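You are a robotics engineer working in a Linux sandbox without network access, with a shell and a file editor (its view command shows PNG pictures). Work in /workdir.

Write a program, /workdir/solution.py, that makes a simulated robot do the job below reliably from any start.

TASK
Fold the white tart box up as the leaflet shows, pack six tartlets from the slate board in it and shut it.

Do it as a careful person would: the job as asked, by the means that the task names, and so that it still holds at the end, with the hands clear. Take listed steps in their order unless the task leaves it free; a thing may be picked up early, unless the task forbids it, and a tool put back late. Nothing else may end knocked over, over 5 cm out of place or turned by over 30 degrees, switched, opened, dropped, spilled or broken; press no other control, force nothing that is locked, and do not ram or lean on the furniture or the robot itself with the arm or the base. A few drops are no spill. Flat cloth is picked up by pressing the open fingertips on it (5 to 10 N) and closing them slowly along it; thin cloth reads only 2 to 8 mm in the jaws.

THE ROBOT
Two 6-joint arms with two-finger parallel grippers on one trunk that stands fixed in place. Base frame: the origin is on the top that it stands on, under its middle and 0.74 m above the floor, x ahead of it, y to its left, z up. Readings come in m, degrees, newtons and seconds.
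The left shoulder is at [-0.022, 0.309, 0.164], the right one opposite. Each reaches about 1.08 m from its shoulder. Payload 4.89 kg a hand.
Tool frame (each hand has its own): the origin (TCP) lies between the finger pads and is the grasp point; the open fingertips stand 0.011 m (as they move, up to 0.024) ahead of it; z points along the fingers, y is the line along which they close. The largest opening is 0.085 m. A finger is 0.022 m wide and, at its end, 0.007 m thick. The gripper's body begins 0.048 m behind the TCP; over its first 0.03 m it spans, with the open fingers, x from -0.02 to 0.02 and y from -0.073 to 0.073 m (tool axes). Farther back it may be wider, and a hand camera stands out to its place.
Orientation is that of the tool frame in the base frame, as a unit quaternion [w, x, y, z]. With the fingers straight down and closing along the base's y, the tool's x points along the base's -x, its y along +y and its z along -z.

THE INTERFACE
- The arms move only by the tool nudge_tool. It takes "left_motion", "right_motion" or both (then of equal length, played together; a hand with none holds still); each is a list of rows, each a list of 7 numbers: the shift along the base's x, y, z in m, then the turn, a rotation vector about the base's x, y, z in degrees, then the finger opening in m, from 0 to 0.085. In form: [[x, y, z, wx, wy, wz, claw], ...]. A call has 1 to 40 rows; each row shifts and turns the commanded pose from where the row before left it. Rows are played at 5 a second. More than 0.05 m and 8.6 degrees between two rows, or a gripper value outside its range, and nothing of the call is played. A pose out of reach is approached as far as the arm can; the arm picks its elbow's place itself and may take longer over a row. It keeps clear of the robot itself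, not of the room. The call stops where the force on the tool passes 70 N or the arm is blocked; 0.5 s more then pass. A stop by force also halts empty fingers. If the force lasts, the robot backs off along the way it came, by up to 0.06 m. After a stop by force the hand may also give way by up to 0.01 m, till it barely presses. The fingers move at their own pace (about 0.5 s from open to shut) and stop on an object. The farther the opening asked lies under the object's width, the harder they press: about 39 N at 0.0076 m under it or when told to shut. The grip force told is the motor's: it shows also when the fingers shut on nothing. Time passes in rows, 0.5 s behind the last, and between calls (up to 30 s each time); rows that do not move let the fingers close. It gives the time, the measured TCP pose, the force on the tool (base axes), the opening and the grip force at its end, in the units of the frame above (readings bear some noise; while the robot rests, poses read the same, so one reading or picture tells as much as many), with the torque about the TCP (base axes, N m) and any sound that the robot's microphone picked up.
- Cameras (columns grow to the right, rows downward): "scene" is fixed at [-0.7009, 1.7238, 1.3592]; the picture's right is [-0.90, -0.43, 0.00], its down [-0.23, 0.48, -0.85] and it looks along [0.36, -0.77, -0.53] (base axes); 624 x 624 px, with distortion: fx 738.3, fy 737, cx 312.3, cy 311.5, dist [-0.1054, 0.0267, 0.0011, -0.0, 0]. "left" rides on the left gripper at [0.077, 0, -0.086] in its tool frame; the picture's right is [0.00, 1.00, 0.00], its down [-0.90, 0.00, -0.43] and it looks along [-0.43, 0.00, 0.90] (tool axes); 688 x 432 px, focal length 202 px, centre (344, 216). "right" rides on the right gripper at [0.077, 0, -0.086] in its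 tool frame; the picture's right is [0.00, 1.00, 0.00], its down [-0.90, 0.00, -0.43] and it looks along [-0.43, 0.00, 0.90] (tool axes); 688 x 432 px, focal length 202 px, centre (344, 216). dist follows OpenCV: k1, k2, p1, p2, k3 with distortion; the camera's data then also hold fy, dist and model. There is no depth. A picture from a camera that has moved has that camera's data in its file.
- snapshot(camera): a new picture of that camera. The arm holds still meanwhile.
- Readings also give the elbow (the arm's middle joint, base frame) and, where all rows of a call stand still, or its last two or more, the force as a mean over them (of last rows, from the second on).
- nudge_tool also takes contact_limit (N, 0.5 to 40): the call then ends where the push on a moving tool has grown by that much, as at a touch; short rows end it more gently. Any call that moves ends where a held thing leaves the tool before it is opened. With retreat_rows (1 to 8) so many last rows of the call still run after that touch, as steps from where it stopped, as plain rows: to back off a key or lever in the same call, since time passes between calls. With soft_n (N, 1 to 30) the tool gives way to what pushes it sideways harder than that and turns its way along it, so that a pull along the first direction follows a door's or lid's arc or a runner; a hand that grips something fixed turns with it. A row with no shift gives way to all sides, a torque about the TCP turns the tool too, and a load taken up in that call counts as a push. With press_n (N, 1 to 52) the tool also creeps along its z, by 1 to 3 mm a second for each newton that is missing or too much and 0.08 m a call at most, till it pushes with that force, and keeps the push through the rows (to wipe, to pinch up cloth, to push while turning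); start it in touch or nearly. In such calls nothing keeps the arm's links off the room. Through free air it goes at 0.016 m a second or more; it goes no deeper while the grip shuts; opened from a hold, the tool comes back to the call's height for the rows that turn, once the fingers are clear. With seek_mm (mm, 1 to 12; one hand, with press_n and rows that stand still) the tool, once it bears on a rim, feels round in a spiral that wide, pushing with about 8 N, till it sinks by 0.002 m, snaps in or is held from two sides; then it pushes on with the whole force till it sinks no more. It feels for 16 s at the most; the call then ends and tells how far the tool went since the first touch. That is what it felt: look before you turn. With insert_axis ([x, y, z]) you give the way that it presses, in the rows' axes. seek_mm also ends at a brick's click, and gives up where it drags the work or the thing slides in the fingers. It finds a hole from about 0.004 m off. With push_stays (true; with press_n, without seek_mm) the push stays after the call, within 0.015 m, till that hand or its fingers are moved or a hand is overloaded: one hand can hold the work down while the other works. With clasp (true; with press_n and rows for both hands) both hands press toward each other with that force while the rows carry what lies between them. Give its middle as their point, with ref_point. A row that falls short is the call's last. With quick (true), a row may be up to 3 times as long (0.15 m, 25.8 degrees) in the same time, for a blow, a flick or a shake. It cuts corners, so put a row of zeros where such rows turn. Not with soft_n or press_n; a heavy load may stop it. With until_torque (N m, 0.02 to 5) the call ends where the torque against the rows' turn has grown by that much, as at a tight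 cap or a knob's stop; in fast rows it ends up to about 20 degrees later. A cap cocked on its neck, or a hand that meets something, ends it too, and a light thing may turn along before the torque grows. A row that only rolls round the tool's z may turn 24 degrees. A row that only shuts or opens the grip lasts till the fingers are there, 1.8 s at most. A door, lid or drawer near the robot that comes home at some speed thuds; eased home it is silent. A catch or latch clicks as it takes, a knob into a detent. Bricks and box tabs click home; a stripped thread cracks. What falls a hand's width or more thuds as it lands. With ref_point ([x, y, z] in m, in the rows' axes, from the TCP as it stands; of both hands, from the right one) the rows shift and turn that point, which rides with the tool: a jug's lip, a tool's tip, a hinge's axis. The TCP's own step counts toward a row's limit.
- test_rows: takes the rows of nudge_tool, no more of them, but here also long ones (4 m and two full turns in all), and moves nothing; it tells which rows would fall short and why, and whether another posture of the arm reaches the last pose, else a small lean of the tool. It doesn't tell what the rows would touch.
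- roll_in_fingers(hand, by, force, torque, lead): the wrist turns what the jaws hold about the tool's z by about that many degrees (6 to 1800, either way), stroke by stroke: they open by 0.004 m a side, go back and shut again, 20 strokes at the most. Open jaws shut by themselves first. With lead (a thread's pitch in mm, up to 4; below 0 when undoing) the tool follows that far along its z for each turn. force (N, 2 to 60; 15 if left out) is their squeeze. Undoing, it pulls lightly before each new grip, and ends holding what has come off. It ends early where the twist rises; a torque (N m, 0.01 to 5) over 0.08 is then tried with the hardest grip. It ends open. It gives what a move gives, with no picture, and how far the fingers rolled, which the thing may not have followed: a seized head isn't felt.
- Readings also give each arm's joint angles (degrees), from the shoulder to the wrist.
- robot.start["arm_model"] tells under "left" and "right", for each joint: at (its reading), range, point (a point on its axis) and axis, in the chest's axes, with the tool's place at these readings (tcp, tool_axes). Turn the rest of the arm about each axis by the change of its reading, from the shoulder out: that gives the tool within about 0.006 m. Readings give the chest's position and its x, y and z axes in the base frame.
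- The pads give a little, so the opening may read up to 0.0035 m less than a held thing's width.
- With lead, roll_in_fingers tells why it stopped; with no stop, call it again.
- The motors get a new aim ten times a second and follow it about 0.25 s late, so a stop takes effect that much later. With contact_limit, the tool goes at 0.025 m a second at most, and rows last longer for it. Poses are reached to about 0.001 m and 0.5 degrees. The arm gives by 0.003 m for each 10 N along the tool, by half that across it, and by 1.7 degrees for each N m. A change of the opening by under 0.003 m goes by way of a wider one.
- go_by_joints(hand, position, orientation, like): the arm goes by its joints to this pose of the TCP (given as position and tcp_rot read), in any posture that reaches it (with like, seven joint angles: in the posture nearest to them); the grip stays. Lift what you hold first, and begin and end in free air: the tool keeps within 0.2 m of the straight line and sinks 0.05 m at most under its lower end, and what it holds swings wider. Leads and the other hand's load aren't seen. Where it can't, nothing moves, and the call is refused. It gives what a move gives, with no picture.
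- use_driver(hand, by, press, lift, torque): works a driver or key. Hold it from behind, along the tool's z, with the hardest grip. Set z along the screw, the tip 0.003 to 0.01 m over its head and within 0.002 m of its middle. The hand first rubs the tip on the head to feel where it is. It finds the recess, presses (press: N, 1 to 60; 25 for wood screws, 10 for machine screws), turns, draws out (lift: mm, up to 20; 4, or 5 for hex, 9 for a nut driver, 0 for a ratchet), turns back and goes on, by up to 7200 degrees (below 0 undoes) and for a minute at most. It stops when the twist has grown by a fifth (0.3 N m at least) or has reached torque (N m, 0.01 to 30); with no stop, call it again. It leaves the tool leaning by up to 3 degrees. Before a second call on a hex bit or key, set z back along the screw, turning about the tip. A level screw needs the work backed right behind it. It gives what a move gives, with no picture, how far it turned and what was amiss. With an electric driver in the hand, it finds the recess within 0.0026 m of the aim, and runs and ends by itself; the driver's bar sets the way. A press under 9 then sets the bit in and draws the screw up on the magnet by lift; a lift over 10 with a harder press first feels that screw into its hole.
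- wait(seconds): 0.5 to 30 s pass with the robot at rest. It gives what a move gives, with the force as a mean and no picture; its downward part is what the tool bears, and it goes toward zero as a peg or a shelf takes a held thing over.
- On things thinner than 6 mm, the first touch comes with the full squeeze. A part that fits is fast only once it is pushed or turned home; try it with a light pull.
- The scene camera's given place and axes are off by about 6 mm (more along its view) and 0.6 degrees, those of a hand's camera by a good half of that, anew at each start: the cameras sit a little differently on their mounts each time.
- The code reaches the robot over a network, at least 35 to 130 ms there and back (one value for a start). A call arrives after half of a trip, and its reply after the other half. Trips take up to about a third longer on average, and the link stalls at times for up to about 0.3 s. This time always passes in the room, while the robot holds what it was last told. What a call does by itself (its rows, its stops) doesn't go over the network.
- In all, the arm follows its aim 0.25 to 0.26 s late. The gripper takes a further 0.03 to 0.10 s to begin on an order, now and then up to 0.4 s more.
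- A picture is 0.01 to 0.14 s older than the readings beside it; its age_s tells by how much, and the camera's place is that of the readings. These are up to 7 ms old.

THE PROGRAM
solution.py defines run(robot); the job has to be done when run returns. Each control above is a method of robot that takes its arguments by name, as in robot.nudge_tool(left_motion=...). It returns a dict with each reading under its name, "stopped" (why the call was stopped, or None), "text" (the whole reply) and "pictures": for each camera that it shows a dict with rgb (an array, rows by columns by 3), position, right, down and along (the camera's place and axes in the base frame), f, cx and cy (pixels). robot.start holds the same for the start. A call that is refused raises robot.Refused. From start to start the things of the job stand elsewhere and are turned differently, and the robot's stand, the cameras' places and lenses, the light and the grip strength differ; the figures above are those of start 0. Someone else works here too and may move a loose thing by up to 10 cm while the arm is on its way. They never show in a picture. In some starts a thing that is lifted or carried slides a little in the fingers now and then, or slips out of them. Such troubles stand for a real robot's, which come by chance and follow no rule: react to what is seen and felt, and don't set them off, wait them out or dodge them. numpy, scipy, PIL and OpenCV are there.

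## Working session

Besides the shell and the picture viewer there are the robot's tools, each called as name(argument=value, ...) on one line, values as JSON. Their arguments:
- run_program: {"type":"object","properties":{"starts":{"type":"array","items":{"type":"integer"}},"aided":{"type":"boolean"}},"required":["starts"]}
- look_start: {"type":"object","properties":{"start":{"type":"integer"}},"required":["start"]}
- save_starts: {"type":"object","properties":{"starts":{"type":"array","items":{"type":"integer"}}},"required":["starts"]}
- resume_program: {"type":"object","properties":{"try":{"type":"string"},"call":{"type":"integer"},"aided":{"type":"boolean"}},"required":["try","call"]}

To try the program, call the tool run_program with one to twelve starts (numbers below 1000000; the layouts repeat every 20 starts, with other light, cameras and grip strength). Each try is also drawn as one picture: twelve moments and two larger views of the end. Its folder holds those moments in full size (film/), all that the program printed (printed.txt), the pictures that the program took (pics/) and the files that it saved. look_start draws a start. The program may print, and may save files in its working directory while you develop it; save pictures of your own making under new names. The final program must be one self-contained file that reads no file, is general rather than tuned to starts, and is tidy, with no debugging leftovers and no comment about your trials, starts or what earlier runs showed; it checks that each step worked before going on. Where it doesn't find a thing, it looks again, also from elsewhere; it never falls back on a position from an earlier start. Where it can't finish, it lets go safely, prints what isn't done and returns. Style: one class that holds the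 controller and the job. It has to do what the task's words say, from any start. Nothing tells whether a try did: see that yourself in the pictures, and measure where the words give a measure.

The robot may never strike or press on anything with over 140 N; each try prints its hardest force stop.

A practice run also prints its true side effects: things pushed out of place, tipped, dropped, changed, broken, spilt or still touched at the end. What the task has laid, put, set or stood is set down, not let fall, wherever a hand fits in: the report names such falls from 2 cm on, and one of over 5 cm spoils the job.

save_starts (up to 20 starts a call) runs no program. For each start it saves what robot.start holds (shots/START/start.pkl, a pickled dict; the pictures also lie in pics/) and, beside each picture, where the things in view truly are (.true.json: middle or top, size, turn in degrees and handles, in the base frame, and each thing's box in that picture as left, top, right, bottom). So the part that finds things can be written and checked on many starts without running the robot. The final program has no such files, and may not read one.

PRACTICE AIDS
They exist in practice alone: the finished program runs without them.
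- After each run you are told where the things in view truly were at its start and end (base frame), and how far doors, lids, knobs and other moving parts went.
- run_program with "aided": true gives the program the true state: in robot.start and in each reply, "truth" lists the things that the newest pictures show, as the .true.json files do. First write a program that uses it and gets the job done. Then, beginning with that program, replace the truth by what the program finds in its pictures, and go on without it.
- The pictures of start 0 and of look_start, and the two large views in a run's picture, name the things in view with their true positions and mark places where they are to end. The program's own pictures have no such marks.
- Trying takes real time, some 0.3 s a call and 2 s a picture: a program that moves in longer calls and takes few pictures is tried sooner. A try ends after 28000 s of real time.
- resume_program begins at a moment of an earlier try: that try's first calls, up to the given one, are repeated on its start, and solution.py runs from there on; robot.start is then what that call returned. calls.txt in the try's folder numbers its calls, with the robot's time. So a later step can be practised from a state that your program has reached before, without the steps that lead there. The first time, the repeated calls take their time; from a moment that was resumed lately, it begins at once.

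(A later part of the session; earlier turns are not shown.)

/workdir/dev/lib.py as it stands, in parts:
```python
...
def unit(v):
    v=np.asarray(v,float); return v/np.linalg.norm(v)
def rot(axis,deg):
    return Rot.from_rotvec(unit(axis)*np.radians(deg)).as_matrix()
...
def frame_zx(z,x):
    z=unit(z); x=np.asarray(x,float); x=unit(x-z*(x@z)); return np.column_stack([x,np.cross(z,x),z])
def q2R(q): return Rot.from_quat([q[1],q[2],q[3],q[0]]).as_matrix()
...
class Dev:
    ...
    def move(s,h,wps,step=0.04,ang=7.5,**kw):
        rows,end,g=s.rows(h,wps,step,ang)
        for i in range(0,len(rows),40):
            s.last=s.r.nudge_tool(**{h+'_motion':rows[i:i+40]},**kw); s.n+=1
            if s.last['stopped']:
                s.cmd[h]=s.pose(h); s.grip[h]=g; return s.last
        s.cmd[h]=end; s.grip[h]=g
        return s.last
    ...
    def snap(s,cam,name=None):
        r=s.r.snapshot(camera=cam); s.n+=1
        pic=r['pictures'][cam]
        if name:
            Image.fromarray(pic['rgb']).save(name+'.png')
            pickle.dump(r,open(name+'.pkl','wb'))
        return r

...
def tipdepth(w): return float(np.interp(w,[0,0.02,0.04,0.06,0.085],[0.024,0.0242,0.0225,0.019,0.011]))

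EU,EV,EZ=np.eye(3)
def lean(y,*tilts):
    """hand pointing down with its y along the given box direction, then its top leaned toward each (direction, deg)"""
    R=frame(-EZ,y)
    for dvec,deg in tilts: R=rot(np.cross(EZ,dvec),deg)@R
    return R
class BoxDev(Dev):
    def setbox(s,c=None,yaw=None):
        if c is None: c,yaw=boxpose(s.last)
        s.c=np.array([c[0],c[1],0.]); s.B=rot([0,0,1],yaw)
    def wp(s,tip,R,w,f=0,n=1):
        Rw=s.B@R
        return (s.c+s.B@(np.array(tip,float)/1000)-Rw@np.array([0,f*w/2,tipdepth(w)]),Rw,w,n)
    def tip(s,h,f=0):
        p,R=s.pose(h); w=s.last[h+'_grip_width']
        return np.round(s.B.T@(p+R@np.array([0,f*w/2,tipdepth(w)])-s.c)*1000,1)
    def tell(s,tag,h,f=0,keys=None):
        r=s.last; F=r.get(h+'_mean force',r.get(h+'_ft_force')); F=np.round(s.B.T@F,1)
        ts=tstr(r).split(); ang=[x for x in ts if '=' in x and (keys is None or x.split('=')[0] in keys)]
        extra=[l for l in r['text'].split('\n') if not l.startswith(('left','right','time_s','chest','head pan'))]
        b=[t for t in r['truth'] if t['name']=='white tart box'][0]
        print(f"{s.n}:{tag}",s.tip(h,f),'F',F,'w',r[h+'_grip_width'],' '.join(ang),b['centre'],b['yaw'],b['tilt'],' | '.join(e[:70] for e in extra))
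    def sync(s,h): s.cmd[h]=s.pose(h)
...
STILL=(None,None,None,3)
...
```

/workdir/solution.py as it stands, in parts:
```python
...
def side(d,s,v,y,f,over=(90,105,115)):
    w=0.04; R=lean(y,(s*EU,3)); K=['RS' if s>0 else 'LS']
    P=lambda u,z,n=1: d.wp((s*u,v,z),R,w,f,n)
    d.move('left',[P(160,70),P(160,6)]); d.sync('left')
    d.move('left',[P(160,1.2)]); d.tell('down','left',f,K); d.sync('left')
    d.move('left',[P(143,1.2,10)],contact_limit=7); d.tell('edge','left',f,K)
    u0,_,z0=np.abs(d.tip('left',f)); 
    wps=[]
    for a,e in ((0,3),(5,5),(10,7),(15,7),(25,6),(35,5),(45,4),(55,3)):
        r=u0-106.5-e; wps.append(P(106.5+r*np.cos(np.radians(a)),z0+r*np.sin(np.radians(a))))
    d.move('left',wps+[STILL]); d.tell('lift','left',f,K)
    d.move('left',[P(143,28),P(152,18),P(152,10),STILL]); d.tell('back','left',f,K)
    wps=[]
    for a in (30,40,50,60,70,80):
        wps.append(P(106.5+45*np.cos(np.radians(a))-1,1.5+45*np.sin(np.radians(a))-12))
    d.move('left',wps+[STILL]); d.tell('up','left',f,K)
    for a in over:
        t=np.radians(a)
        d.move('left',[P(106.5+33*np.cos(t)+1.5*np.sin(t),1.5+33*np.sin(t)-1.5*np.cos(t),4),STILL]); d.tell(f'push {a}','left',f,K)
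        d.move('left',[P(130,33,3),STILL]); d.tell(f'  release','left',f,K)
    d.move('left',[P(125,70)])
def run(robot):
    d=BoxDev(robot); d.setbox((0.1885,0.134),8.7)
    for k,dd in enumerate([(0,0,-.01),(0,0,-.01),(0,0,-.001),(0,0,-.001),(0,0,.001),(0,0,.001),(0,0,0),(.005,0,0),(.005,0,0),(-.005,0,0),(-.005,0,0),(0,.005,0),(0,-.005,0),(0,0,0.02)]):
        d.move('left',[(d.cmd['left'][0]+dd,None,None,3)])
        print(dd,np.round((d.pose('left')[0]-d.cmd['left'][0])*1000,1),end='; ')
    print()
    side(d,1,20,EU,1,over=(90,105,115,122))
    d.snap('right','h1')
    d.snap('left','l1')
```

resume_program(try="010_start11", call=6, aided=true)

```text
start 11: the program ran to its end; ended at 60 s after 31 calls; force stops 0; side effects: tart box is still touched; picture: runs/011_start11/film.png
truly, at the start (base frame, m): white tart box middle [0.188, 0.133, 0.002], turned 9.0 degrees; white tart box inside top [0.188, 0.135, 0.003], turned 9.0 degrees; tartlet middle [0.079, -0.169, 0.021], turned -139.0 degrees; tartlet middle [0.121, -0.235, 0.021], turned 127.0 degrees; tartlet middle [0.23, -0.257, 0.021], turned 80.0 degrees; tartlet middle [0.188, -0.192, 0.021], turned 174.0 degrees; tartlet middle [0.146, -0.126, 0.021], turned -92.0 degrees; tart box leaflet middle [0.506, 0.109, 0.133], turned -94.0 degrees; white tart box right front ear middle [0.332, 0.047, 0.002], turned to -0.0 degrees (shut 90.0, open 0.0); white tart box inner wall middle [0.212, -0.02, 0.002], turned to 0.0 degrees (shut 90.0, open 0.0); white tart box wall top middle [0.208, 0.005, 0.002], turned to -0.0 degrees (shut 90.0, open 0.0); white tart box right side middle [0.316, 0.153, 0.002], turned to 0.0 degrees (shut 90.0, open 0.0); white tart box front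 wall middle [0.204, 0.03, 0.002], turned to -0.0 degrees (shut 90.0, open 0.0); slate board middle [0.154, -0.213, 0.006], turned 33.0 degrees
truly, at the end (base frame, m): white tart box middle [0.188, 0.134, 0.002], turned 9.0 degrees; tartlet middle [0.163, -0.3, 0.021], turned 33.0 degrees; white tart box inside top [0.188, 0.136, 0.003], turned 9.0 degrees; tartlet middle [0.079, -0.169, 0.021], turned -139.0 degrees; tartlet middle [0.121, -0.235, 0.021], turned 127.0 degrees; tartlet middle [0.23, -0.257, 0.021], turned 80.0 degrees; tartlet middle [0.188, -0.192, 0.021], turned 174.0 degrees; tartlet middle [0.146, -0.126, 0.021], turned -92.0 degrees; white tart box front wall middle [0.204, 0.031, 0.002], turned to 0.0 degrees (shut 90.0, open 0.0); white tart box wall top middle [0.208, 0.006, 0.002], turned to -0.0 degrees (shut 90.0, open 0.0); white tart box right side middle [0.316, 0.154, 0.002], turned to 0.0 degrees (shut 90.0, open 0.0); white tart box inner wall middle [0.211, -0.02, 0.002], turned to -0.0 degrees (shut 90.0, open 0.0); white tart box right back ear middle [0.3, 0.256, 0.002], turned to 0.0 degrees (shut 90.0, open 0.0); white tart box left side middle [0.06, 0.115, 0.002], turned to 0.0 degrees (shut 90.0, open 0.0); white tart box right front ear middle [0.332, 0.048, 0.002], turned to 0.0 degrees (shut 90.0, open 0.0); white tart box left front ear middle [0.076, 0.009, 0.002], turned to 0.0 degrees (shut 90.0, open 0.0)
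truly, parts that move: white tart box right front ear turns from 90 (shut) to 0 (open) degrees: -0 at the start, -0 to -0 on the way, 0 at the end; white tart box inner wall turns from 90 (shut) to 0 (open) degrees: 0 at the start, 0 to 0 on the way, -0 at the end; white tart box wall top turns from 90 (shut) to 0 (open) degrees: -0 at the start, -0 to -0 on the way, -0 at the end; white tart box right side turns from 90 (shut) to 0 (open) degrees: 0 at the start, 0 to 0 on the way, 0 at the end; white tart box front wall turns from 90 (shut) to 0 (open) degrees: -0 at the start, -0 to -0 on the way, 0 at the end; white tart box right back ear turns from 90 (shut) to 0 (open) degrees: 0 at the start, 0 to 0 on the way, 0 at the end; white tart box right lid wing turns from 90 (shut) to 0 (open) degrees: 0 at the start, 0 to 0 on the way, 0 at the end; white tart box back wall turns from 90 (shut) to 0 (open) degrees: -0 at the start, -0 to -0 on the way, 0 at the end
(0, 0, -0.01) [-1.   0.  -0.7]; (0, 0, -0.01) [ 1.1 -0.2  0.4]; (0, 0, -0.001) [-0.1 -0.2  0.5]; (0, 0, -0.001) [ 0.  -0.2  0.5]; (0, 0, 0.001) [0.1 0.4 0.9]; (0, 0, 0.001) [ 0.1  0.4 -0.1]; (0, 0, 0) [ 0.1  0.4 -0.1]; (0.005, 0, 0) [0.1 0.3 0.6]; (0.005, 0, 0) [0.7 0.7 0. ]; (-0.005, 0, 0) [0.7 0.3 0.3]; (-0.005, 0, 0) [0.7 0.2 0.3]; (0, 0.005, 0) [-0.2 -0.4  0.6]; (0, -0.005, 0) [-0.3  0.3 -0.4]; (0, 0, 0.02) [-0.3 -0.9 -0.4]; 
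16:down [160.1  19.6   0.7] F [1.9 0.3 1.4] w 0.0399 RS=0 [0.188, 0.134, 0.002] 9.0 0 
17:edge [143.3  23.1   3. ] F [ 1.2 -0.2  2.8] w 0.0405 RS=0 [0.188, 0.134, 0.002] 9.0 0 
18:lift [124.9  22.5  31.1] F [-0.2  0.1  0. ] w 0.04 RS=0 [0.188, 0.134, 0.002] 9.0 0 
19:back [151.2  22.8  10.7] F [-0.   0.4 -0.1] w 0.04 RS=0 [0.188, 0.134, 0.002] 9.0 0 
20:up [113.   21.9  32.9] F [ 0.3  0.2 -0.4] w 0.04 RS=0 [0.188, 0.134, 0.002] 9.0 0 
21:push 90 [106.8  22.6  35.3] F [-0.2  0.2  0.2] w 0.04 RS=0 [0.188, 0.134, 0.002] 9.0 0 
22:  release [128.5  22.6  33.5] F [ 0.1 -0.2  0.1] w 0.04 RS=0 [0.188, 0.134, 0.002] 9.0 0 
23:push 105 [97.5 22.2 33.2] F [0.1 0.1 0.2] w 0.04 RS=0 [0.188, 0.134, 0.002] 9.0 0 
24:  release [128.6  21.   33.7] F [ 0.5  0.4 -0.3] w 0.04 RS=0 [0.188, 0.134, 0.002] 9.0 0 
25:push 115 [91.9 22.3 32.7] F [ 0.1 -0.  -0.1] w 0.04 RS=0 [0.188, 0.134, 0.002] 9.0 0 
26:  release [128.3  23.1  33. ] F [ 0.2 -0.1  0.2] w 0.04 RS=0 [0.188, 0.134, 0.002] 9.0 0 
27:push 122 [89.1 23.8 30.1] F [-0.1 -0.1 -0.3] w 0.04 RS=0 [0.188, 0.134, 0.002] 9.0 0 
28:  release [127.4  21.   33.7] F [ 0.2 -0.  -0.1] w 0.04 RS=0 [0.188, 0.134, 0.002] 9.0 0
```

```bash
cd /workdir; python3 - <<'EOF'
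s=open('solution.py').read()
s=s.replace("(s*EU,3)","(s*EU,5)").replace("""    d.move('left',[P(160,1.2)]); d.tell('down','left',f,K); d.sync('left')
    d.move('left',[P(143,1.2,10)],contact_limit=7)""","""    d.move('left',[P(158,0.2),P(147,0.2,5),STILL])""")
s=s.replace("    u0,_,z0=np.abs(d.tip('left',f)); \n","    u0,_,z0=np.abs(d.tip('left',f)); u0+=0.7\n")
s=s[:s.index("def run")]+'''def run(robot):
    d=BoxDev(robot); d.setbox((0.1885,0.134),8.7)
    side(d,1,20,EU,1,over=(90,105,115,122))
    d.snap('right','h1')
    d.snap('left','l1')
'''
open('solution.py','w').write(s)
EOF
```

```text
(no output)
```

resume_program(try="010_start11", call=6, aided=true)

```text
start 11: the program ran to its end; ended at 42 s after 16 calls; force stops 0; side effects: tart box is still touched; picture: runs/012_start11/film.png
truly, at the start (base frame, m): white tart box middle [0.188, 0.133, 0.002], turned 9.0 degrees; white tart box inside top [0.188, 0.135, 0.003], turned 9.0 degrees; tartlet middle [0.079, -0.169, 0.021], turned -139.0 degrees; tartlet middle [0.121, -0.235, 0.021], turned 127.0 degrees; tartlet middle [0.23, -0.257, 0.021], turned 80.0 degrees; tartlet middle [0.188, -0.192, 0.021], turned 174.0 degrees; tartlet middle [0.146, -0.126, 0.021], turned -92.0 degrees; tart box leaflet middle [0.506, 0.109, 0.133], turned -94.0 degrees; white tart box right front ear middle [0.332, 0.047, 0.002], turned to -0.0 degrees (shut 90.0, open 0.0); white tart box inner wall middle [0.212, -0.02, 0.002], turned to 0.0 degrees (shut 90.0, open 0.0); white tart box wall top middle [0.208, 0.005, 0.002], turned to -0.0 degrees (shut 90.0, open 0.0); white tart box right side middle [0.316, 0.153, 0.002], turned to 0.0 degrees (shut 90.0, open 0.0); white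 tart box front wall middle [0.204, 0.03, 0.002], turned to -0.0 degrees (shut 90.0, open 0.0); slate board middle [0.154, -0.213, 0.006], turned 33.0 degrees
truly, at the end (base frame, m): white tart box middle [0.186, 0.134, 0.002], turned 9.0 degrees; tartlet middle [0.163, -0.3, 0.021], turned 33.0 degrees; white tart box inside top [0.186, 0.136, 0.003], turned 9.0 degrees; tartlet middle [0.079, -0.169, 0.021], turned -139.0 degrees; tartlet middle [0.121, -0.235, 0.021], turned 127.0 degrees; tartlet middle [0.23, -0.257, 0.021], turned 80.0 degrees; tartlet middle [0.188, -0.192, 0.021], turned 174.0 degrees; tartlet middle [0.146, -0.126, 0.021], turned -92.0 degrees; white tart box front wall middle [0.203, 0.032, 0.002], turned to 0.0 degrees (shut 90.0, open 0.0); white tart box right side middle [0.302, 0.153, 0.021], turned to 60.2 degrees (shut 90.0, open 0.0); white tart box wall top middle [0.207, 0.006, 0.002], turned to -0.0 degrees (shut 90.0, open 0.0); white tart box right back ear middle [0.285, 0.256, 0.021], turned to 0.0 degrees (shut 90.0, open 0.0); white tart box inner wall middle [0.211, -0.019, 0.002], turned to -0.0 degrees (shut 90.0, open 0.0); white tart box right front ear middle [0.319, 0.048, 0.021], turned to 0.0 degrees (shut 90.0, open 0.0); white tart box left side middle [0.059, 0.114, 0.002], turned to 0.1 degrees (shut 90.0, open 0.0); white tart box left front ear middle [0.076, 0.008, 0.002], turned to 0.0 degrees (shut 90.0, open 0.0)
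truly, parts that move: white tart box right front ear turns from 90 (shut) to 0 (open) degrees: -0 at the start, -0 to -0 on the way, 0 at the end; white tart box inner wall turns from 90 (shut) to 0 (open) degrees: 0 at the start, 0 to 0 on the way, -0 at the end; white tart box wall top turns from 90 (shut) to 0 (open) degrees: -0 at the start, -0 to -0 on the way, -0 at the end; white tart box right side turns from 90 (shut) to 0 (open) degrees: 0 at the start, 0 to 116.6 on the way, 60.2 at the end; white tart box front wall turns from 90 (shut) to 0 (open) degrees: -0 at the start, -0 to -0 on the way, 0 at the end; white tart box left side turns from 90 (shut) to 0 (open) degrees: 0 at the start, 0 to 0.1 on the way, 0.1 at the end; white tart box left front ear turns from 90 (shut) to 0 (open) degrees: 0 at the start, 0 to 0 on the way, 0 at the end; white tart box back wall turns from 90 (shut) to 0 (open) degrees: 0 at the start, 0 to 0 on the way, 0 at the end
2:edge [150.3  19.2   0.5] F [ 6.6 -0.7  3.9] w 0.0406 RS=0 [0.188, 0.134, 0.002] 9.0 0 
3:lift [131.   22.2  33.1] F [-0.2 -0.  -0.2] w 0.04 RS=12 [0.186, 0.134, 0.002] 9.0 0 
4:back [152.4  20.    8. ] F [ 0.1 -0.1 -0.2] w 0.04 RS=12 [0.186, 0.134, 0.002] 9.0 0 
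5:up [115.7  19.4  32.7] F [6.2 1.1 5.2] w 0.0401 RS=75 [0.186, 0.134, 0.002] 9.0 0 
6:push 90 [110.3  19.8  33.3] F [ 3.7 -1.6  1. ] w 0.0401 RS=81 [0.186, 0.134, 0.002] 9.0 0 
7:  release [129.   20.3  30.7] F [ 1.1  0.  -0.6] w 0.04 RS=56 [0.186, 0.134, 0.002] 9.0 0 
8:push 105 [99.7 19.8 33.8] F [ 4.4 -0.3  0.9] w 0.0404 RS=99 [0.186, 0.134, 0.002] 9.0 0 
9:  release [130.   18.7  30.6] F [ 0.7 -0.2 -0.1] w 0.0401 RS=55 [0.186, 0.134, 0.002] 9.0 0 
10:push 115 [94.2 20.1 31.8] F [ 4.   0.5 -1.6] w 0.0403 RS=108 [0.186, 0.134, 0.002] 9.0 0 
11:  release [130.7  21.   29.8] F [ 0.3 -0.3  0. ] w 0.0402 RS=55 [0.186, 0.134, 0.002] 9.0 0 
12:push 122 [90.8 18.8 27.9] F [ 4.9 -0.4 -0.4] w 0.0404 RS=117 [0.186, 0.134, 0.002] 9.0 0 
13:  release [128.3  21.   31.2] F [0.2 0.  0.3] w 0.04 RS=60 [0.186, 0.134, 0.002] 9.0 0
```

```bash
cd /workdir; tail -4 runs/012_start11/calls.txt | tr '\n' ';'; cat > solution.py <<'EOF'
import sys,os
sys.path.insert(0,'/workdir/dev')
from lib import *
def run(robot):
    d=BoxDev(robot); d.setbox((0.186,0.134),8.7)
    R=lean(EV,(EU,10),(EV,15)); K=['RS']; w=0
    R=lean(EU,(EU,15),(EV,15))
    P=lambda u,z,n=1: d.wp((u,25,z),R,0,0,n)
    def arc(a):
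        t=np.radians(a); r=32
        # leading lower corner of the shut fingers
        return P(106.5+r*np.cos(t)+1.5*np.sin(t)+7,1.5+r*np.sin(t)-1.5*np.cos(t)-1.5)
    d.move('left',[P(150,70),P(150,25)])
    def fold(a,secs=0):
        d.move('left',[arc(x) for x in range(60,a+1,10)]+[STILL]); d.tell(f'push {a}','left',0,K)
        if secs: d.last=robot.wait(seconds=secs); d.tell(f'  held {secs}','left',0,K)
        d.move('left',[arc(x) for x in range(a,59,-20)]+[P(150,25),STILL]); d.tell(f'  release','left',0,K)
    fold(120); fold(120); fold(120,10); fold(120,30); fold(140); fold(160); fold(170); fold(180)
    d.last=robot.wait(seconds=30); d.tell(f'  later','left',0,K)
    d.move('left',[P(150,70)])
    d.snap('right','h1')
EOF
```

```text
19 40.9 s nudge_tool;20 41.7 s nudge_tool;21 41.8 s snapshot;22 42.1 s snapshot;
```

resume_program(try="012_start11", call=22, aided=true)

```text
start 11: the program ran to its end; ended at 160 s after 22 calls; force stops 0; side effects: tart box is still touched; picture: runs/013_start11/film.png
truly, at the start (base frame, m): white tart box middle [0.188, 0.133, 0.002], turned 9.0 degrees; white tart box inside top [0.188, 0.135, 0.003], turned 9.0 degrees; tartlet middle [0.079, -0.169, 0.021], turned -139.0 degrees; tartlet middle [0.121, -0.235, 0.021], turned 127.0 degrees; tartlet middle [0.23, -0.257, 0.021], turned 80.0 degrees; tartlet middle [0.188, -0.192, 0.021], turned 174.0 degrees; tartlet middle [0.146, -0.126, 0.021], turned -92.0 degrees; tart box leaflet middle [0.506, 0.109, 0.133], turned -94.0 degrees; white tart box right front ear middle [0.332, 0.047, 0.002], turned to -0.0 degrees (shut 90.0, open 0.0); white tart box inner wall middle [0.212, -0.02, 0.002], turned to 0.0 degrees (shut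 90.0, open 0.0); white tart box wall top middle [0.208, 0.005, 0.002], turned to -0.0 degrees (shut 90.0, open 0.0); white tart box right side middle [0.316, 0.153, 0.002], turned to 0.0 degrees (shut 90.0, open 0.0); white tart box front wall middle [0.204, 0.03, 0.002], turned to -0.0 degrees (shut 90.0, open 0.0); slate board middle [0.154, -0.213, 0.006], turned 33.0 degrees
truly, at the end (base frame, m): white tart box middle [0.186, 0.135, 0.002], turned 10.0 degrees; tartlet middle [0.163, -0.3, 0.021], turned 33.0 degrees; white tart box inside top [0.186, 0.136, 0.003], turned 10.0 degrees; tartlet middle [0.079, -0.169, 0.021], turned -139.0 degrees; tartlet middle [0.121, -0.235, 0.021], turned 127.0 degrees; tartlet middle [0.23, -0.257, 0.021], turned 80.0 degrees; tartlet middle [0.188, -0.192, 0.021], turned 174.0 degrees; tartlet middle [0.146, -0.126, 0.021], turned -92.0 degrees; white tart box front wall middle [0.203, 0.032, 0.002], turned to 0.1 degrees (shut 90.0, open 0.0); white tart box wall top middle [0.208, 0.006, 0.002], turned to -0.0 degrees (shut 90.0, open 0.0); white tart box right side middle [0.291, 0.152, 0.024], turned to 89.9 degrees (shut 90.0, open 0.0); white tart box right back ear middle [0.291, 0.252, 0.024], turned to -38.8 degrees (shut 90.0, open 0.0); white tart box inner wall middle [0.212, -0.019, 0.002], turned to -0.0 degrees (shut 90.0, open 0.0); white tart box right front ear middle [0.325, 0.056, 0.024], turned to -38.7 degrees (shut 90.0, open 0.0); white tart box left side middle [0.059, 0.113, 0.002], turned to 0.1 degrees (shut 90.0, open 0.0); white tart box left front ear middle [0.077, 0.008, 0.002], turned to 0.0 degrees (shut 90.0, open 0.0)
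truly, parts that move: white tart box right front ear turns from 90 (shut) to 0 (open) degrees: -0 at the start, -78.8 to -0 on the way, -38.7 at the end; white tart box inner wall turns from 90 (shut) to 0 (open) degrees: 0 at the start, 0 to 0 on the way, -0 at the end; white tart box wall top turns from 90 (shut) to 0 (open) degrees: -0 at the start, -0 to -0 on the way, -0 at the end; white tart box right side turns from 90 (shut) to 0 (open) degrees: 0 at the start, 0 to 161.2 on the way, 89.9 at the end; white tart box front wall turns from 90 (shut) to 0 (open) degrees: -0 at the start, -0 to 0.1 on the way, 0.1 at the end; white tart box left side turns from 90 (shut) to 0 (open) degrees: 0 at the start, 0 to 0.1 on the way, 0.1 at the end; white tart box left front ear turns from 90 (shut) to 0 (open) degrees: 0 at the start, 0 to 0 on the way, 0 at the end; white tart box back wall turns from 90 (shut) to 0 (open) degrees: 0 at the start, 0 to 0.2 on the way, 0.2 at the end
2:push 120 [100.2  27.1  30.2] F [ 3.4 -0.8  0.6] w 0.0004 RS=114 [0.186, 0.134, 0.002] 9.0 0 
3:  release [150.5  26.9  24.7] F [ 0.3 -0.1 -0.2] w 0.0004 RS=63 [0.186, 0.134, 0.002] 9.0 0 
4:push 120 [99.5 26.3 28.7] F [ 3.6 -0.2 -0.2] w 0.0004 RS=116 [0.186, 0.134, 0.002] 9.0 0 
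5:  release [150.7  26.2  25. ] F [ 0.3 -0.  -0.3] w 0.0004 RS=65 [0.186, 0.134, 0.002] 9.0 0 
6:push 120 [99.6 26.1 29.7] F [ 3.1 -0.9  0.5] w 0.0004 RS=116 [0.186, 0.135, 0.002] 9.0 0 
6:  held 10 [99.5 26.3 29.8] F [ 3.  -0.9  0.6] w 0.0004 RS=116 [0.186, 0.135, 0.002] 9.0 0 
7:  release [152.1  25.1  24.2] F [ 0.5 -0.   0. ] w 0.0004 RS=68 [0.186, 0.135, 0.002] 9.0 0 
8:push 120 [99.  26.6 29.9] F [3.2 1.1 0.3] w 0.0004 RS=116 [0.186, 0.135, 0.002] 9.0 0 
8:  held 30 [98.9 26.5 30.1] F [2.9 0.9 0.4] w 0.0004 RS=116 [0.186, 0.135, 0.002] 9.0 0 
9:  release [148.4  26.1  25.7] F [ 0.2  0.3 -0.2] w 0.0004 RS=68 [0.186, 0.135, 0.002] 9.0 0 
10:push 140 [91.8 28.  23.7] F [ 4.9 -0.5  1.1] w 0.0004 RS=133 [0.186, 0.135, 0.002] 10.0 0 
11:  release [150.3  28.3  24.7] F [ 0.3 -0.1  0.1] w 0.0004 RS=73 [0.186, 0.135, 0.002] 10.0 0 
12:push 160 [86.9 27.4 19.5] F [ 5.2 -2.3 20.4] w 0.0004 RS=144 [0.186, 0.135, 0.001] 10.0 0 
13:  release [147.4  28.2  25.9] F [ 0.5 -0.1  0.4] w 0.0004 RS=79 [0.186, 0.135, 0.002] 10.0 0 
14:push 170 [84.6 28.  17.5] F [ 7.8 -0.9 26. ] w 0.0004 RS=150 [0.186, 0.135, 0.001] 10.0 0 
15:  release [148.9  31.3  25.6] F [0.  0.3 0.2] w 0.0004 RS=84 [0.186, 0.135, 0.002] 10.0 0 
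16:push 180 [83.1 28.7 12.8] F [ 0.1 -1.5 36.9] w 0.0004 RS=161 [0.186, 0.135, 0.001] 10.0 0 
17:  release [149.3  28.2  25.2] F [ 0.7 -0.2 -0.3] w 0.0004 RS=90 [0.186, 0.135, 0.002] 10.0 0 
17:  later [149.3  28.2  25.2] F [-0. -0.  0.] w 0.0004 RS=90 [0.186, 0.135, 0.002] 10.0 0
```

```bash
cd /workdir; cat > dev/model.py <<'EOF'
from lib import *
RANGE=np.array([[-170,170],[-95,112],[2,164],[-66,273],[-170,170],[-175,175]],float)
MIR=np.diag([1.,-1,1])
def ik(side,p,R,flip=1):
    """side +1 left, -1 right. returns q (6, deg), key points dict or None"""
    if side<0: p=MIR@p; R=MIR@R@MIR
    b=np.array([0.06,0.42,0.164]); a=R[:,2]; w=p-0.242*a; d=w-b; rho=np.hypot(d[0],d[1])
    if rho<0.135: return None
    phi=np.arctan2(d[1],d[0])+np.arcsin(0.134/rho)
    f=np.array([np.cos(phi),np.sin(phi),0]); n=np.array([-f[1],f[0],0])
    e=np.cross(a,n)
    if np.linalg.norm(e)<1e-6: return None
    e=flip*unit(e); w1=w-0.1*e
    r,h=(w1-b)@f,w1[2]-b[2]; L=np.hypot(r,h)
    c3=(L*L-0.425**2-0.392**2)/(2*0.425*0.392)
    if abs(c3)>1: return None
    q3=np.arccos(c3); q2=np.arctan2(r,h)-np.arctan2(0.392*np.sin(q3),0.425+0.392*np.cos(q3))
    q4=np.degrees(q2+q3-np.arctan2(e@f,e[2]))+90; q4=(q4+76)%360-76
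    q5=np.degrees(np.arctan2(a@np.cross(n,e),a@n)); 
    q6=np.degrees(np.arctan2(-R[:,0]@np.cross(-a,e),-R[:,0]@e))
    q=np.array([-np.degrees(phi),np.degrees(q2),np.degrees(q3),q4,q5,q6])
    S=b-0.138*n; E=S+0.425*(np.sin(q2)*f+np.cos(q2)*EZ)
    caps=[(b*[1,1,0]+[0,0,0.03],b+[0,0,0.02],0.07),(b,S-0.01*n,0.06),(S,E,0.055),(E-0.01*n,E+0.131*n,0.06),
          (E+0.131*n,w1+0.127*n,0.042),(w1+0.145*n,w1,0.042),(w1-0.015*e,w,0.042),(w-0.015*a,p-0.11*a,0.04)]
    if side<0: caps=[(MIR@x,MIR@y,r) for x,y,r in caps]
    return q,caps
def handcaps(p,R,w):
    t=tipdepth(w); T=lambda x,y,z: p+R@np.array([x,y,z])
    out=[]
    ky=0.054+0.015*w/0.085; kz=-0.067-0.018*(w/0.085)**1.3
    for s in(1,-1):
        out+=[(T(0,s*(w/2+0.004),t-0.009),T(0,s*(w/2+0.006),t-0.04),0.0095),(T(0,s*(w/2+0.021),t-0.052),T(0,s*(ky-0.004),kz),0.013)]
    out+=[(T(0,0,-0.07),T(0,0,-0.1),0.03),(T(0.083,0,-0.1),T(0.04,0,-0.12),0.018),(T(-0.04,0,-0.095),T(-0.04,0,-0.115),0.018)]
    return out
def spheres(caps):
    P=[];Rr=[];I=[]
    for i,(x,y,r) in enumerate(caps):
        k=max(2,int(np.linalg.norm(y-x)/(0.7*r))+2)
        P.append(np.linspace(x,y,k));Rr+= [r]*k; I+=[i]*k
    return np.vstack(P),np.array(Rr),np.array(I)
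def gap(A,B):
    D=np.linalg.norm(A[0][:,None]-B[0][None],axis=2)-A[1][:,None]-B[1][None]
    i,j=np.unravel_index(D.argmin(),D.shape); return D[i,j],A[2][i],B[2][j]
EOF
cat > /tmp/t.py <<'EOF'
import sys; sys.path.insert(0,'/workdir/dev')
from model import *
for f in ('runs/009_start4/g1.pkl','runs/002_start18/leaf0.02.pkl'):
    pass
for i in (0,5):
    d=pickle.load(open(f'shots/{i}/start.pkl','rb'))
    for h,s in(('left',1),('right',-1)):
        print(d[h+'_joint angles'],ik(s,np.array(d[h+'_position']),q2R(d[h+'_tcp_rot']))[0].round(1))
Rl=frame_zx([0,-np.sin(1.1),-np.cos(1.1)],[0,0,-1])
print([15.4, -8.8, 0.0, 147.0, 166.5, 30.8, -58.1],ik(1,np.array([0.2996, -0.001, 0.2299]),Rl)[0].round(1))
B=rot([0,0,1],8.7)
print([51.7, 19.0, 0.0, 133.9, 170.9, 71.9, 135.7],ik(-1,np.array([0.195, 0.0886, 0.0287]),B@lean(EU,(-EV,25)))[0].round(1))
EOF
python3 /tmp/t.py
cat > solution.py <<'EOF'
import sys,os
sys.path.insert(0,'/workdir/dev')
from lib import *
def run(robot):
    d=Dev(robot)
    for h,s in(('left',1),('right',-1)):
        p=d.cmd[h][0]; d.move(h,[([p[0],p[1],0.38],None,None)])
    for h,s in(('left',1),('right',-1)) if abs(d.cmd['left'][0][1])<0.2 else (('right',-1),('left',1)):
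        d.move(h,[([0.27,s*0.16,0.36],lean(s*EU*-1),0.085)]); 
    for h in('left','right'):
        r=d.snap(h,h); 
    d.snap('scene','scene')
    print(d.last.get('head pan, tilt'),[ (t['centre'],t['yaw']) for t in r['truth'] if 'leaflet' in t['name']])
EOF
```

```text
[36.4, 30.7, 0.0, 63.2, 93.9, 90.0, 36.4] [36.4 30.8 63.2 93.9 90.  36.4]
[-39.1, -9.3, 0.0, 101.9, 92.7, 90.1, -39.2] [-39.1  -9.3 101.9  92.7  89.9 -39.2]
[-23.2, -13.0, 0.0, 105.8, 92.8, 90.0, -23.2] [-23.2 -12.9 105.7  92.8  90.  -23.2]
[41.5, 8.6, 0.0, 87.4, 96.1, 90.0, 41.6] [41.5  8.6 87.4 96.  90.  41.6]
[15.4, -8.8, 0.0, 147.0, 166.5, 30.8, -58.1] [ 15.5  -8.9 146.8 165.5 149.2 -58.6]
[51.7, 19.0, 0.0, 133.9, 170.9, 71.9, 135.7] [ 51.8  19.  133.7 170.3 108.  135.9]
```

run_program(starts=[5,7,9,15], aided=true)

```text
start 5: the program ran to its end; ended at 8 s after 7 calls; force stops 0; side effects: none; picture: runs/014_start5/film.png
truly, at the start (base frame, m): white tart box middle [0.198, -0.152, 0.002], turned -148.0 degrees; tartlet middle [0.135, 0.16, 0.021], turned 17.0 degrees; white tart box inside top [0.199, -0.153, 0.003], turned -148.0 degrees; tartlet middle [0.244, 0.183, 0.021], turned 64.0 degrees; tartlet middle [0.115, 0.27, 0.021], turned -124.0 degrees; tartlet middle [0.179, 0.227, 0.021], turned -30.0 degrees; tartlet middle [0.2, 0.117, 0.021], turned 111.0 degrees; white tart box left front ear middle [0.25, 0.008, 0.002], turned to -0.0 degrees (shut 90.0, open 0.0); white tart box left side middle [0.307, -0.083, 0.002], turned to 0.0 degrees (shut 90.0, open 0.0); white tart box left back ear middle [0.363, -0.17, 0.002], turned to 0.0 degrees (shut 90.0, open 0.0); slate board middle [0.157, 0.194, 0.006], turned -124.0 degrees; white tart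 box front wall middle [0.142, -0.064, 0.002], turned to -0.0 degrees (shut 90.0, open 0.0); white tart box wall top middle [0.128, -0.042, 0.002], turned to -0.0 degrees (shut 90.0, open 0.0); white tart box inner wall middle [0.115, -0.02, 0.002], turned to 0.0 degrees (shut 90.0, open 0.0); white tart box left lid wing middle [0.409, -0.262, 0.002], turned to 0.0 degrees (shut 90.0, open 0.0); white tart box back wall middle [0.254, -0.24, 0.002], turned to -0.0 degrees (shut 90.0, open 0.0)
truly, at the end (base frame, m): white tart box middle [0.198, -0.152, 0.002], turned -148.0 degrees; tartlet middle [0.135, 0.16, 0.021], turned 17.0 degrees; white tart box inside top [0.199, -0.153, 0.003], turned -148.0 degrees; tartlet middle [0.07, 0.204, 0.021], turned -77.0 degrees; tartlet middle [0.244, 0.183, 0.021], turned 64.0 degrees; tartlet middle [0.115, 0.27, 0.021], turned -124.0 degrees; tartlet middle [0.179, 0.227, 0.021], turned -30.0 degrees; tartlet middle [0.2, 0.117, 0.021], turned 111.0 degrees; white tart box back wall middle [0.254, -0.24, 0.002], turned to -0.0 degrees (shut 90.0, open 0.0); white tart box left side middle [0.307, -0.083, 0.002], turned to 0.0 degrees (shut 90.0, open 0.0); white tart box left back ear middle [0.363, -0.17, 0.002], turned to 0.0 degrees (shut 90.0, open 0.0); slate board middle [0.157, 0.194, 0.006], turned -124.0 degrees; white tart box left front ear middle [0.25, 0.008, 0.002], turned to -0.0 degrees (shut 90.0, open 0.0); white tart box front wall middle [0.142, -0.064, 0.002], turned to -0.0 degrees (shut 90.0, open 0.0); white tart box lid middle [0.307, -0.323, 0.002], turned to -0.0 degrees (shut 90.0, open 0.0); white tart box left lid wing middle [0.409, -0.262, 0.002], turned to 0.0 degrees (shut 90.0, open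 0.0)
truly, parts that move: white tart box left front ear turns from 90 (shut) to 0 (open) degrees: -0 at the start, -0 to -0 on the way, -0 at the end; white tart box left side turns from 90 (shut) to 0 (open) degrees: 0 at the start, 0 to 0 on the way, 0 at the end; white tart box left back ear turns from 90 (shut) to 0 (open) degrees: 0 at the start, 0 to 0 on the way, 0 at the end; white tart box front wall turns from 90 (shut) to 0 (open) degrees: -0 at the start, -0 to -0 on the way, -0 at the end; white tart box wall top turns from 90 (shut) to 0 (open) degrees: -0 at the start, -0 to -0 on the way, -0 at the end; white tart box inner wall turns from 90 (shut) to 0 (open) degrees: 0 at the start, 0 to 0 on the way, 0 at the end; white tart box left lid wing turns from 90 (shut) to 0 (open) degrees: 0 at the start, 0 to 0 on the way, 0 at the end; white tart box back wall turns from 90 (shut) to 0 (open) degrees: -0 at the start, -0 to -0 on the way, -0 at the end
None []

start 7: the program ran to its end; ended at 9 s after 7 calls; force stops 0; side effects: none; picture: runs/014_start7/film.png
truly, at the start (base frame, m): white tart box middle [0.221, -0.149, 0.002], turned 168.0 degrees; tartlet middle [0.084, 0.201, 0.021], turned -36.0 degrees; white tart box inside top [0.221, -0.151, 0.003], turned 168.0 degrees; tartlet middle [0.162, 0.2, 0.021], turned -130.0 degrees; tartlet middle [0.083, 0.121, 0.021], turned -83.0 degrees; tartlet middle [0.239, 0.12, 0.021], turned 89.0 degrees; tartlet middle [0.24, 0.2, 0.021], turned 136.0 degrees; tartlet middle [0.161, 0.12, 0.021], turned -177.0 degrees; white tart box left front ear middle [0.369, -0.071, 0.002], turned to -0.0 degrees (shut 90.0, open 0.0); white tart box left side middle [0.347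, -0.176, 0.002], turned to 0.0 degrees (shut 90.0, open 0.0); white tart box inner wall middle [0.253, 0.003, 0.002], turned to 0.0 degrees (shut 90.0, open 0.0); white tart box wall top middle [0.248, -0.022, 0.002], turned to -0.0 degrees (shut 90.0, open 0.0); white tart box front wall middle [0.243, -0.047, 0.002], turned to -0.0 degrees (shut 90.0, open 0.0); white tart box left back ear middle [0.326, -0.277, 0.002], turned to 0.0 degrees (shut 90.0, open 0.0)
truly, at the end (base frame, m): white tart box middle [0.221, -0.149, 0.002], turned 168.0 degrees; tartlet middle [0.084, 0.201, 0.021], turned -36.0 degrees; white tart box inside top [0.221, -0.151, 0.003], turned 168.0 degrees; tartlet middle [0.162, 0.2, 0.021], turned -130.0 degrees; tartlet middle [0.083, 0.121, 0.021], turned -83.0 degrees; tartlet middle [0.239, 0.12, 0.021], turned 89.0 degrees; tartlet middle [0.24, 0.2, 0.021], turned 136.0 degrees; tartlet middle [0.161, 0.12, 0.021], turned -177.0 degrees; white tart box left side middle [0.347, -0.176, 0.002], turned to 0.0 degrees (shut 90.0, open 0.0); slate board middle [0.162, 0.16, 0.006], turned 89.0 degrees; white tart box front wall middle [0.243, -0.047, 0.002], turned to -0.0 degrees (shut 90.0, open 0.0); white tart box back wall middle [0.2, -0.251, 0.002], turned to -0.0 degrees (shut 90.0, open 0.0); white tart box left back ear middle [0.326, -0.277, 0.002], turned to 0.0 degrees (shut 90.0, open 0.0); white tart box left front ear middle [0.369, -0.071, 0.002], turned to -0.0 degrees (shut 90.0, open 0.0); white tart box wall top middle [0.248, -0.022, 0.002], turned to -0.0 degrees (shut 90.0, open 0.0); white tart box inner wall middle [0.253, 0.003, 0.002], turned to 0.0 degrees (shut 90.0, open 0.0)
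truly, parts that move: white tart box left front ear turns from 90 (shut) to 0 (open) degrees: -0 at the start, -0 to -0 on the way, -0 at the end; white tart box left side turns from 90 (shut) to 0 (open) degrees: 0 at the start, 0 to 0 on the way, 0 at the end; white tart box inner wall turns from 90 (shut) to 0 (open) degrees: 0 at the start, 0 to 0 on the way, 0 at the end; white tart box wall top turns from 90 (shut) to 0 (open) degrees: -0 at the start, -0 to -0 on the way, -0 at the end; white tart box front wall turns from 90 (shut) to 0 (open) degrees: -0 at the start, -0 to -0 on the way, -0 at the end; white tart box left back ear turns from 90 (shut) to 0 (open) degrees: 0 at the start, 0 to 0 on the way, 0 at the end; white tart box back wall turns from 90 (shut) to 0 (open) degrees: -0 at the start, -0 to -0 on the way, -0 at the end; white tart box right side turns from 90 (shut) to 0 (open) degrees: 0 at the start, 0 to 0 on the way, 0 at the end
None []

start 9: the program ran to its end; ended at 10 s after 7 calls; force stops 0; side effects: none; picture: runs/014_start9/film.png
truly, at the start (base frame, m): white tart box middle [0.058, -0.185, 0.002], turned 167.0 degrees; tartlet middle [0.137, 0.137, 0.021], turned -165.0 degrees; white tart box inside top [0.057, -0.187, 0.003], turned 167.0 degrees; tartlet middle [0.045, 0.2, 0.021], turned -24.0 degrees; tartlet middle [0.06, 0.121, 0.021], turned -71.0 degrees; tartlet middle [0.213, 0.152, 0.021], turned 101.0 degrees; tartlet middle [0.197, 0.23, 0.021], turned 148.0 degrees; tartlet middle [0.121, 0.215, 0.021], turned -118.0 degrees; white tart box left front ear middle [0.208, -0.111, 0.002], turned to -0.0 degrees (shut 90.0, open 0.0); slate board middle [0.129, 0.176, 0.006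], turned 101.0 degrees
truly, at the end (base frame, m): white tart box middle [0.058, -0.185, 0.002], turned 167.0 degrees; tartlet middle [0.137, 0.137, 0.021], turned -165.0 degrees; white tart box inside top [0.057, -0.187, 0.003], turned 167.0 degrees; tartlet middle [0.045, 0.2, 0.021], turned -24.0 degrees; tartlet middle [0.06, 0.121, 0.021], turned -71.0 degrees; tartlet middle [0.213, 0.152, 0.021], turned 101.0 degrees; tartlet middle [0.197, 0.23, 0.021], turned 148.0 degrees; tartlet middle [0.121, 0.215, 0.021], turned -118.0 degrees; white tart box left front ear middle [0.208, -0.111, 0.002], turned to -0.0 degrees (shut 90.0, open 0.0); white tart box left side middle [0.184, -0.215, 0.002], turned to 0.0 degrees (shut 90.0, open 0.0); slate board middle [0.129, 0.176, 0.006], turned 101.0 degrees; white tart box left back ear middle [0.16, -0.315, 0.002], turned to 0.0 degrees (shut 90.0, open 0.0); white tart box front wall middle [0.081, -0.084, 0.002], turned to -0.0 degrees (shut 90.0, open 0.0); white tart box wall top middle [0.087, -0.058, 0.002], turned to -0.0 degrees (shut 90.0, open 0.0); white tart box inner wall middle [0.093, -0.034, 0.002], turned to 0.0 degrees (shut 90.0, open 0.0); white tart box back wall middle [0.034, -0.287, 0.002], turned to -0.0 degrees (shut 90.0, open 0.0)
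truly, parts that move: white tart box left front ear turns from 90 (shut) to 0 (open) degrees: -0 at the start, -0 to -0 on the way, -0 at the end; white tart box left side turns from 90 (shut) to 0 (open) degrees: 0 at the start, 0 to 0 on the way, 0 at the end; white tart box left back ear turns from 90 (shut) to 0 (open) degrees: 0 at the start, 0 to 0 on the way, 0 at the end; white tart box front wall turns from 90 (shut) to 0 (open) degrees: -0 at the start, -0 to -0 on the way, -0 at the end; white tart box wall top turns from 90 (shut) to 0 (open) degrees: -0 at the start, -0 to -0 on the way, -0 at the end; white tart box inner wall turns from 90 (shut) to 0 (open) degrees: 0 at the start, 0 to 0 on the way, 0 at the end; white tart box back wall turns from 90 (shut) to 0 (open) degrees: -0 at the start, -0 to -0 on the way, -0 at the end
None []

start 15: the program ran to its end; ended at 10 s after 7 calls; force stops 0; side effects: none; picture: runs/014_start15/film.png
truly, at the start (base frame, m): white tart box middle [0.033, -0.199, 0.002], turned 168.0 degrees; white tart box inside top [0.033, -0.201, 0.003], turned 168.0 degrees; tartlet middle [0.122, 0.123, 0.021], turned -17.0 degrees; tartlet middle [0.049, 0.157, 0.021], turned 30.0 degrees; tartlet middle [0.155, 0.194, 0.021], turned -111.0 degrees; tartlet middle [0.187, 0.265, 0.021], turned 155.0 degrees; white tart box left front ear middle [0.181, -0.121, 0.002], turned to -0.0 degrees (shut 90.0, open 0.0)
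truly, at the end (base frame, m): white tart box middle [0.033, -0.199, 0.002], turned 168.0 degrees; tartlet middle [0.082, 0.228, 0.021], turned -64.0 degrees; white tart box inside top [0.033, -0.201, 0.003], turned 168.0 degrees; tartlet middle [0.122, 0.123, 0.021], turned -17.0 degrees; tartlet middle [0.115, 0.298, 0.021], turned -158.0 degrees; tartlet middle [0.049, 0.157, 0.021], turned 30.0 degrees; tartlet middle [0.155, 0.194, 0.021], turned -111.0 degrees; tartlet middle [0.187, 0.265, 0.021], turned 155.0 degrees; white tart box left front ear middle [0.181, -0.121, 0.002], turned to -0.0 degrees (shut 90.0, open 0.0); white tart box left side middle [0.159, -0.226, 0.002], turned to 0.0 degrees (shut 90.0, open 0.0); slate board middle [0.118, 0.211, 0.006], turned 155.0 degrees; white tart box left back ear middle [0.137, -0.327, 0.002], turned to 0.0 degrees (shut 90.0, open 0.0); white tart box front wall middle [0.055, -0.097, 0.002], turned to -0.0 degrees (shut 90.0, open 0.0); white tart box wall top middle [0.06, -0.072, 0.002], turned to -0.0 degrees (shut 90.0, open 0.0); white tart box inner wall middle [0.065, -0.047, 0.002], turned to 0.0 degrees (shut 90.0, open 0.0)
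truly, parts that move: white tart box left front ear turns from 90 (shut) to 0 (open) degrees: -0 at the start, -0 to -0 on the way, -0 at the end; white tart box left side turns from 90 (shut) to 0 (open) degrees: 0 at the start, 0 to 0 on the way, 0 at the end; white tart box left back ear turns from 90 (shut) to 0 (open) degrees: 0 at the start, 0 to 0 on the way, 0 at the end; white tart box front wall turns from 90 (shut) to 0 (open) degrees: -0 at the start, -0 to -0 on the way, -0 at the end; white tart box wall top turns from 90 (shut) to 0 (open) degrees: -0 at the start, -0 to -0 on the way, -0 at the end; white tart box inner wall turns from 90 (shut) to 0 (open) degrees: 0 at the start, 0 to 0 on the way, 0 at the end
None []
```

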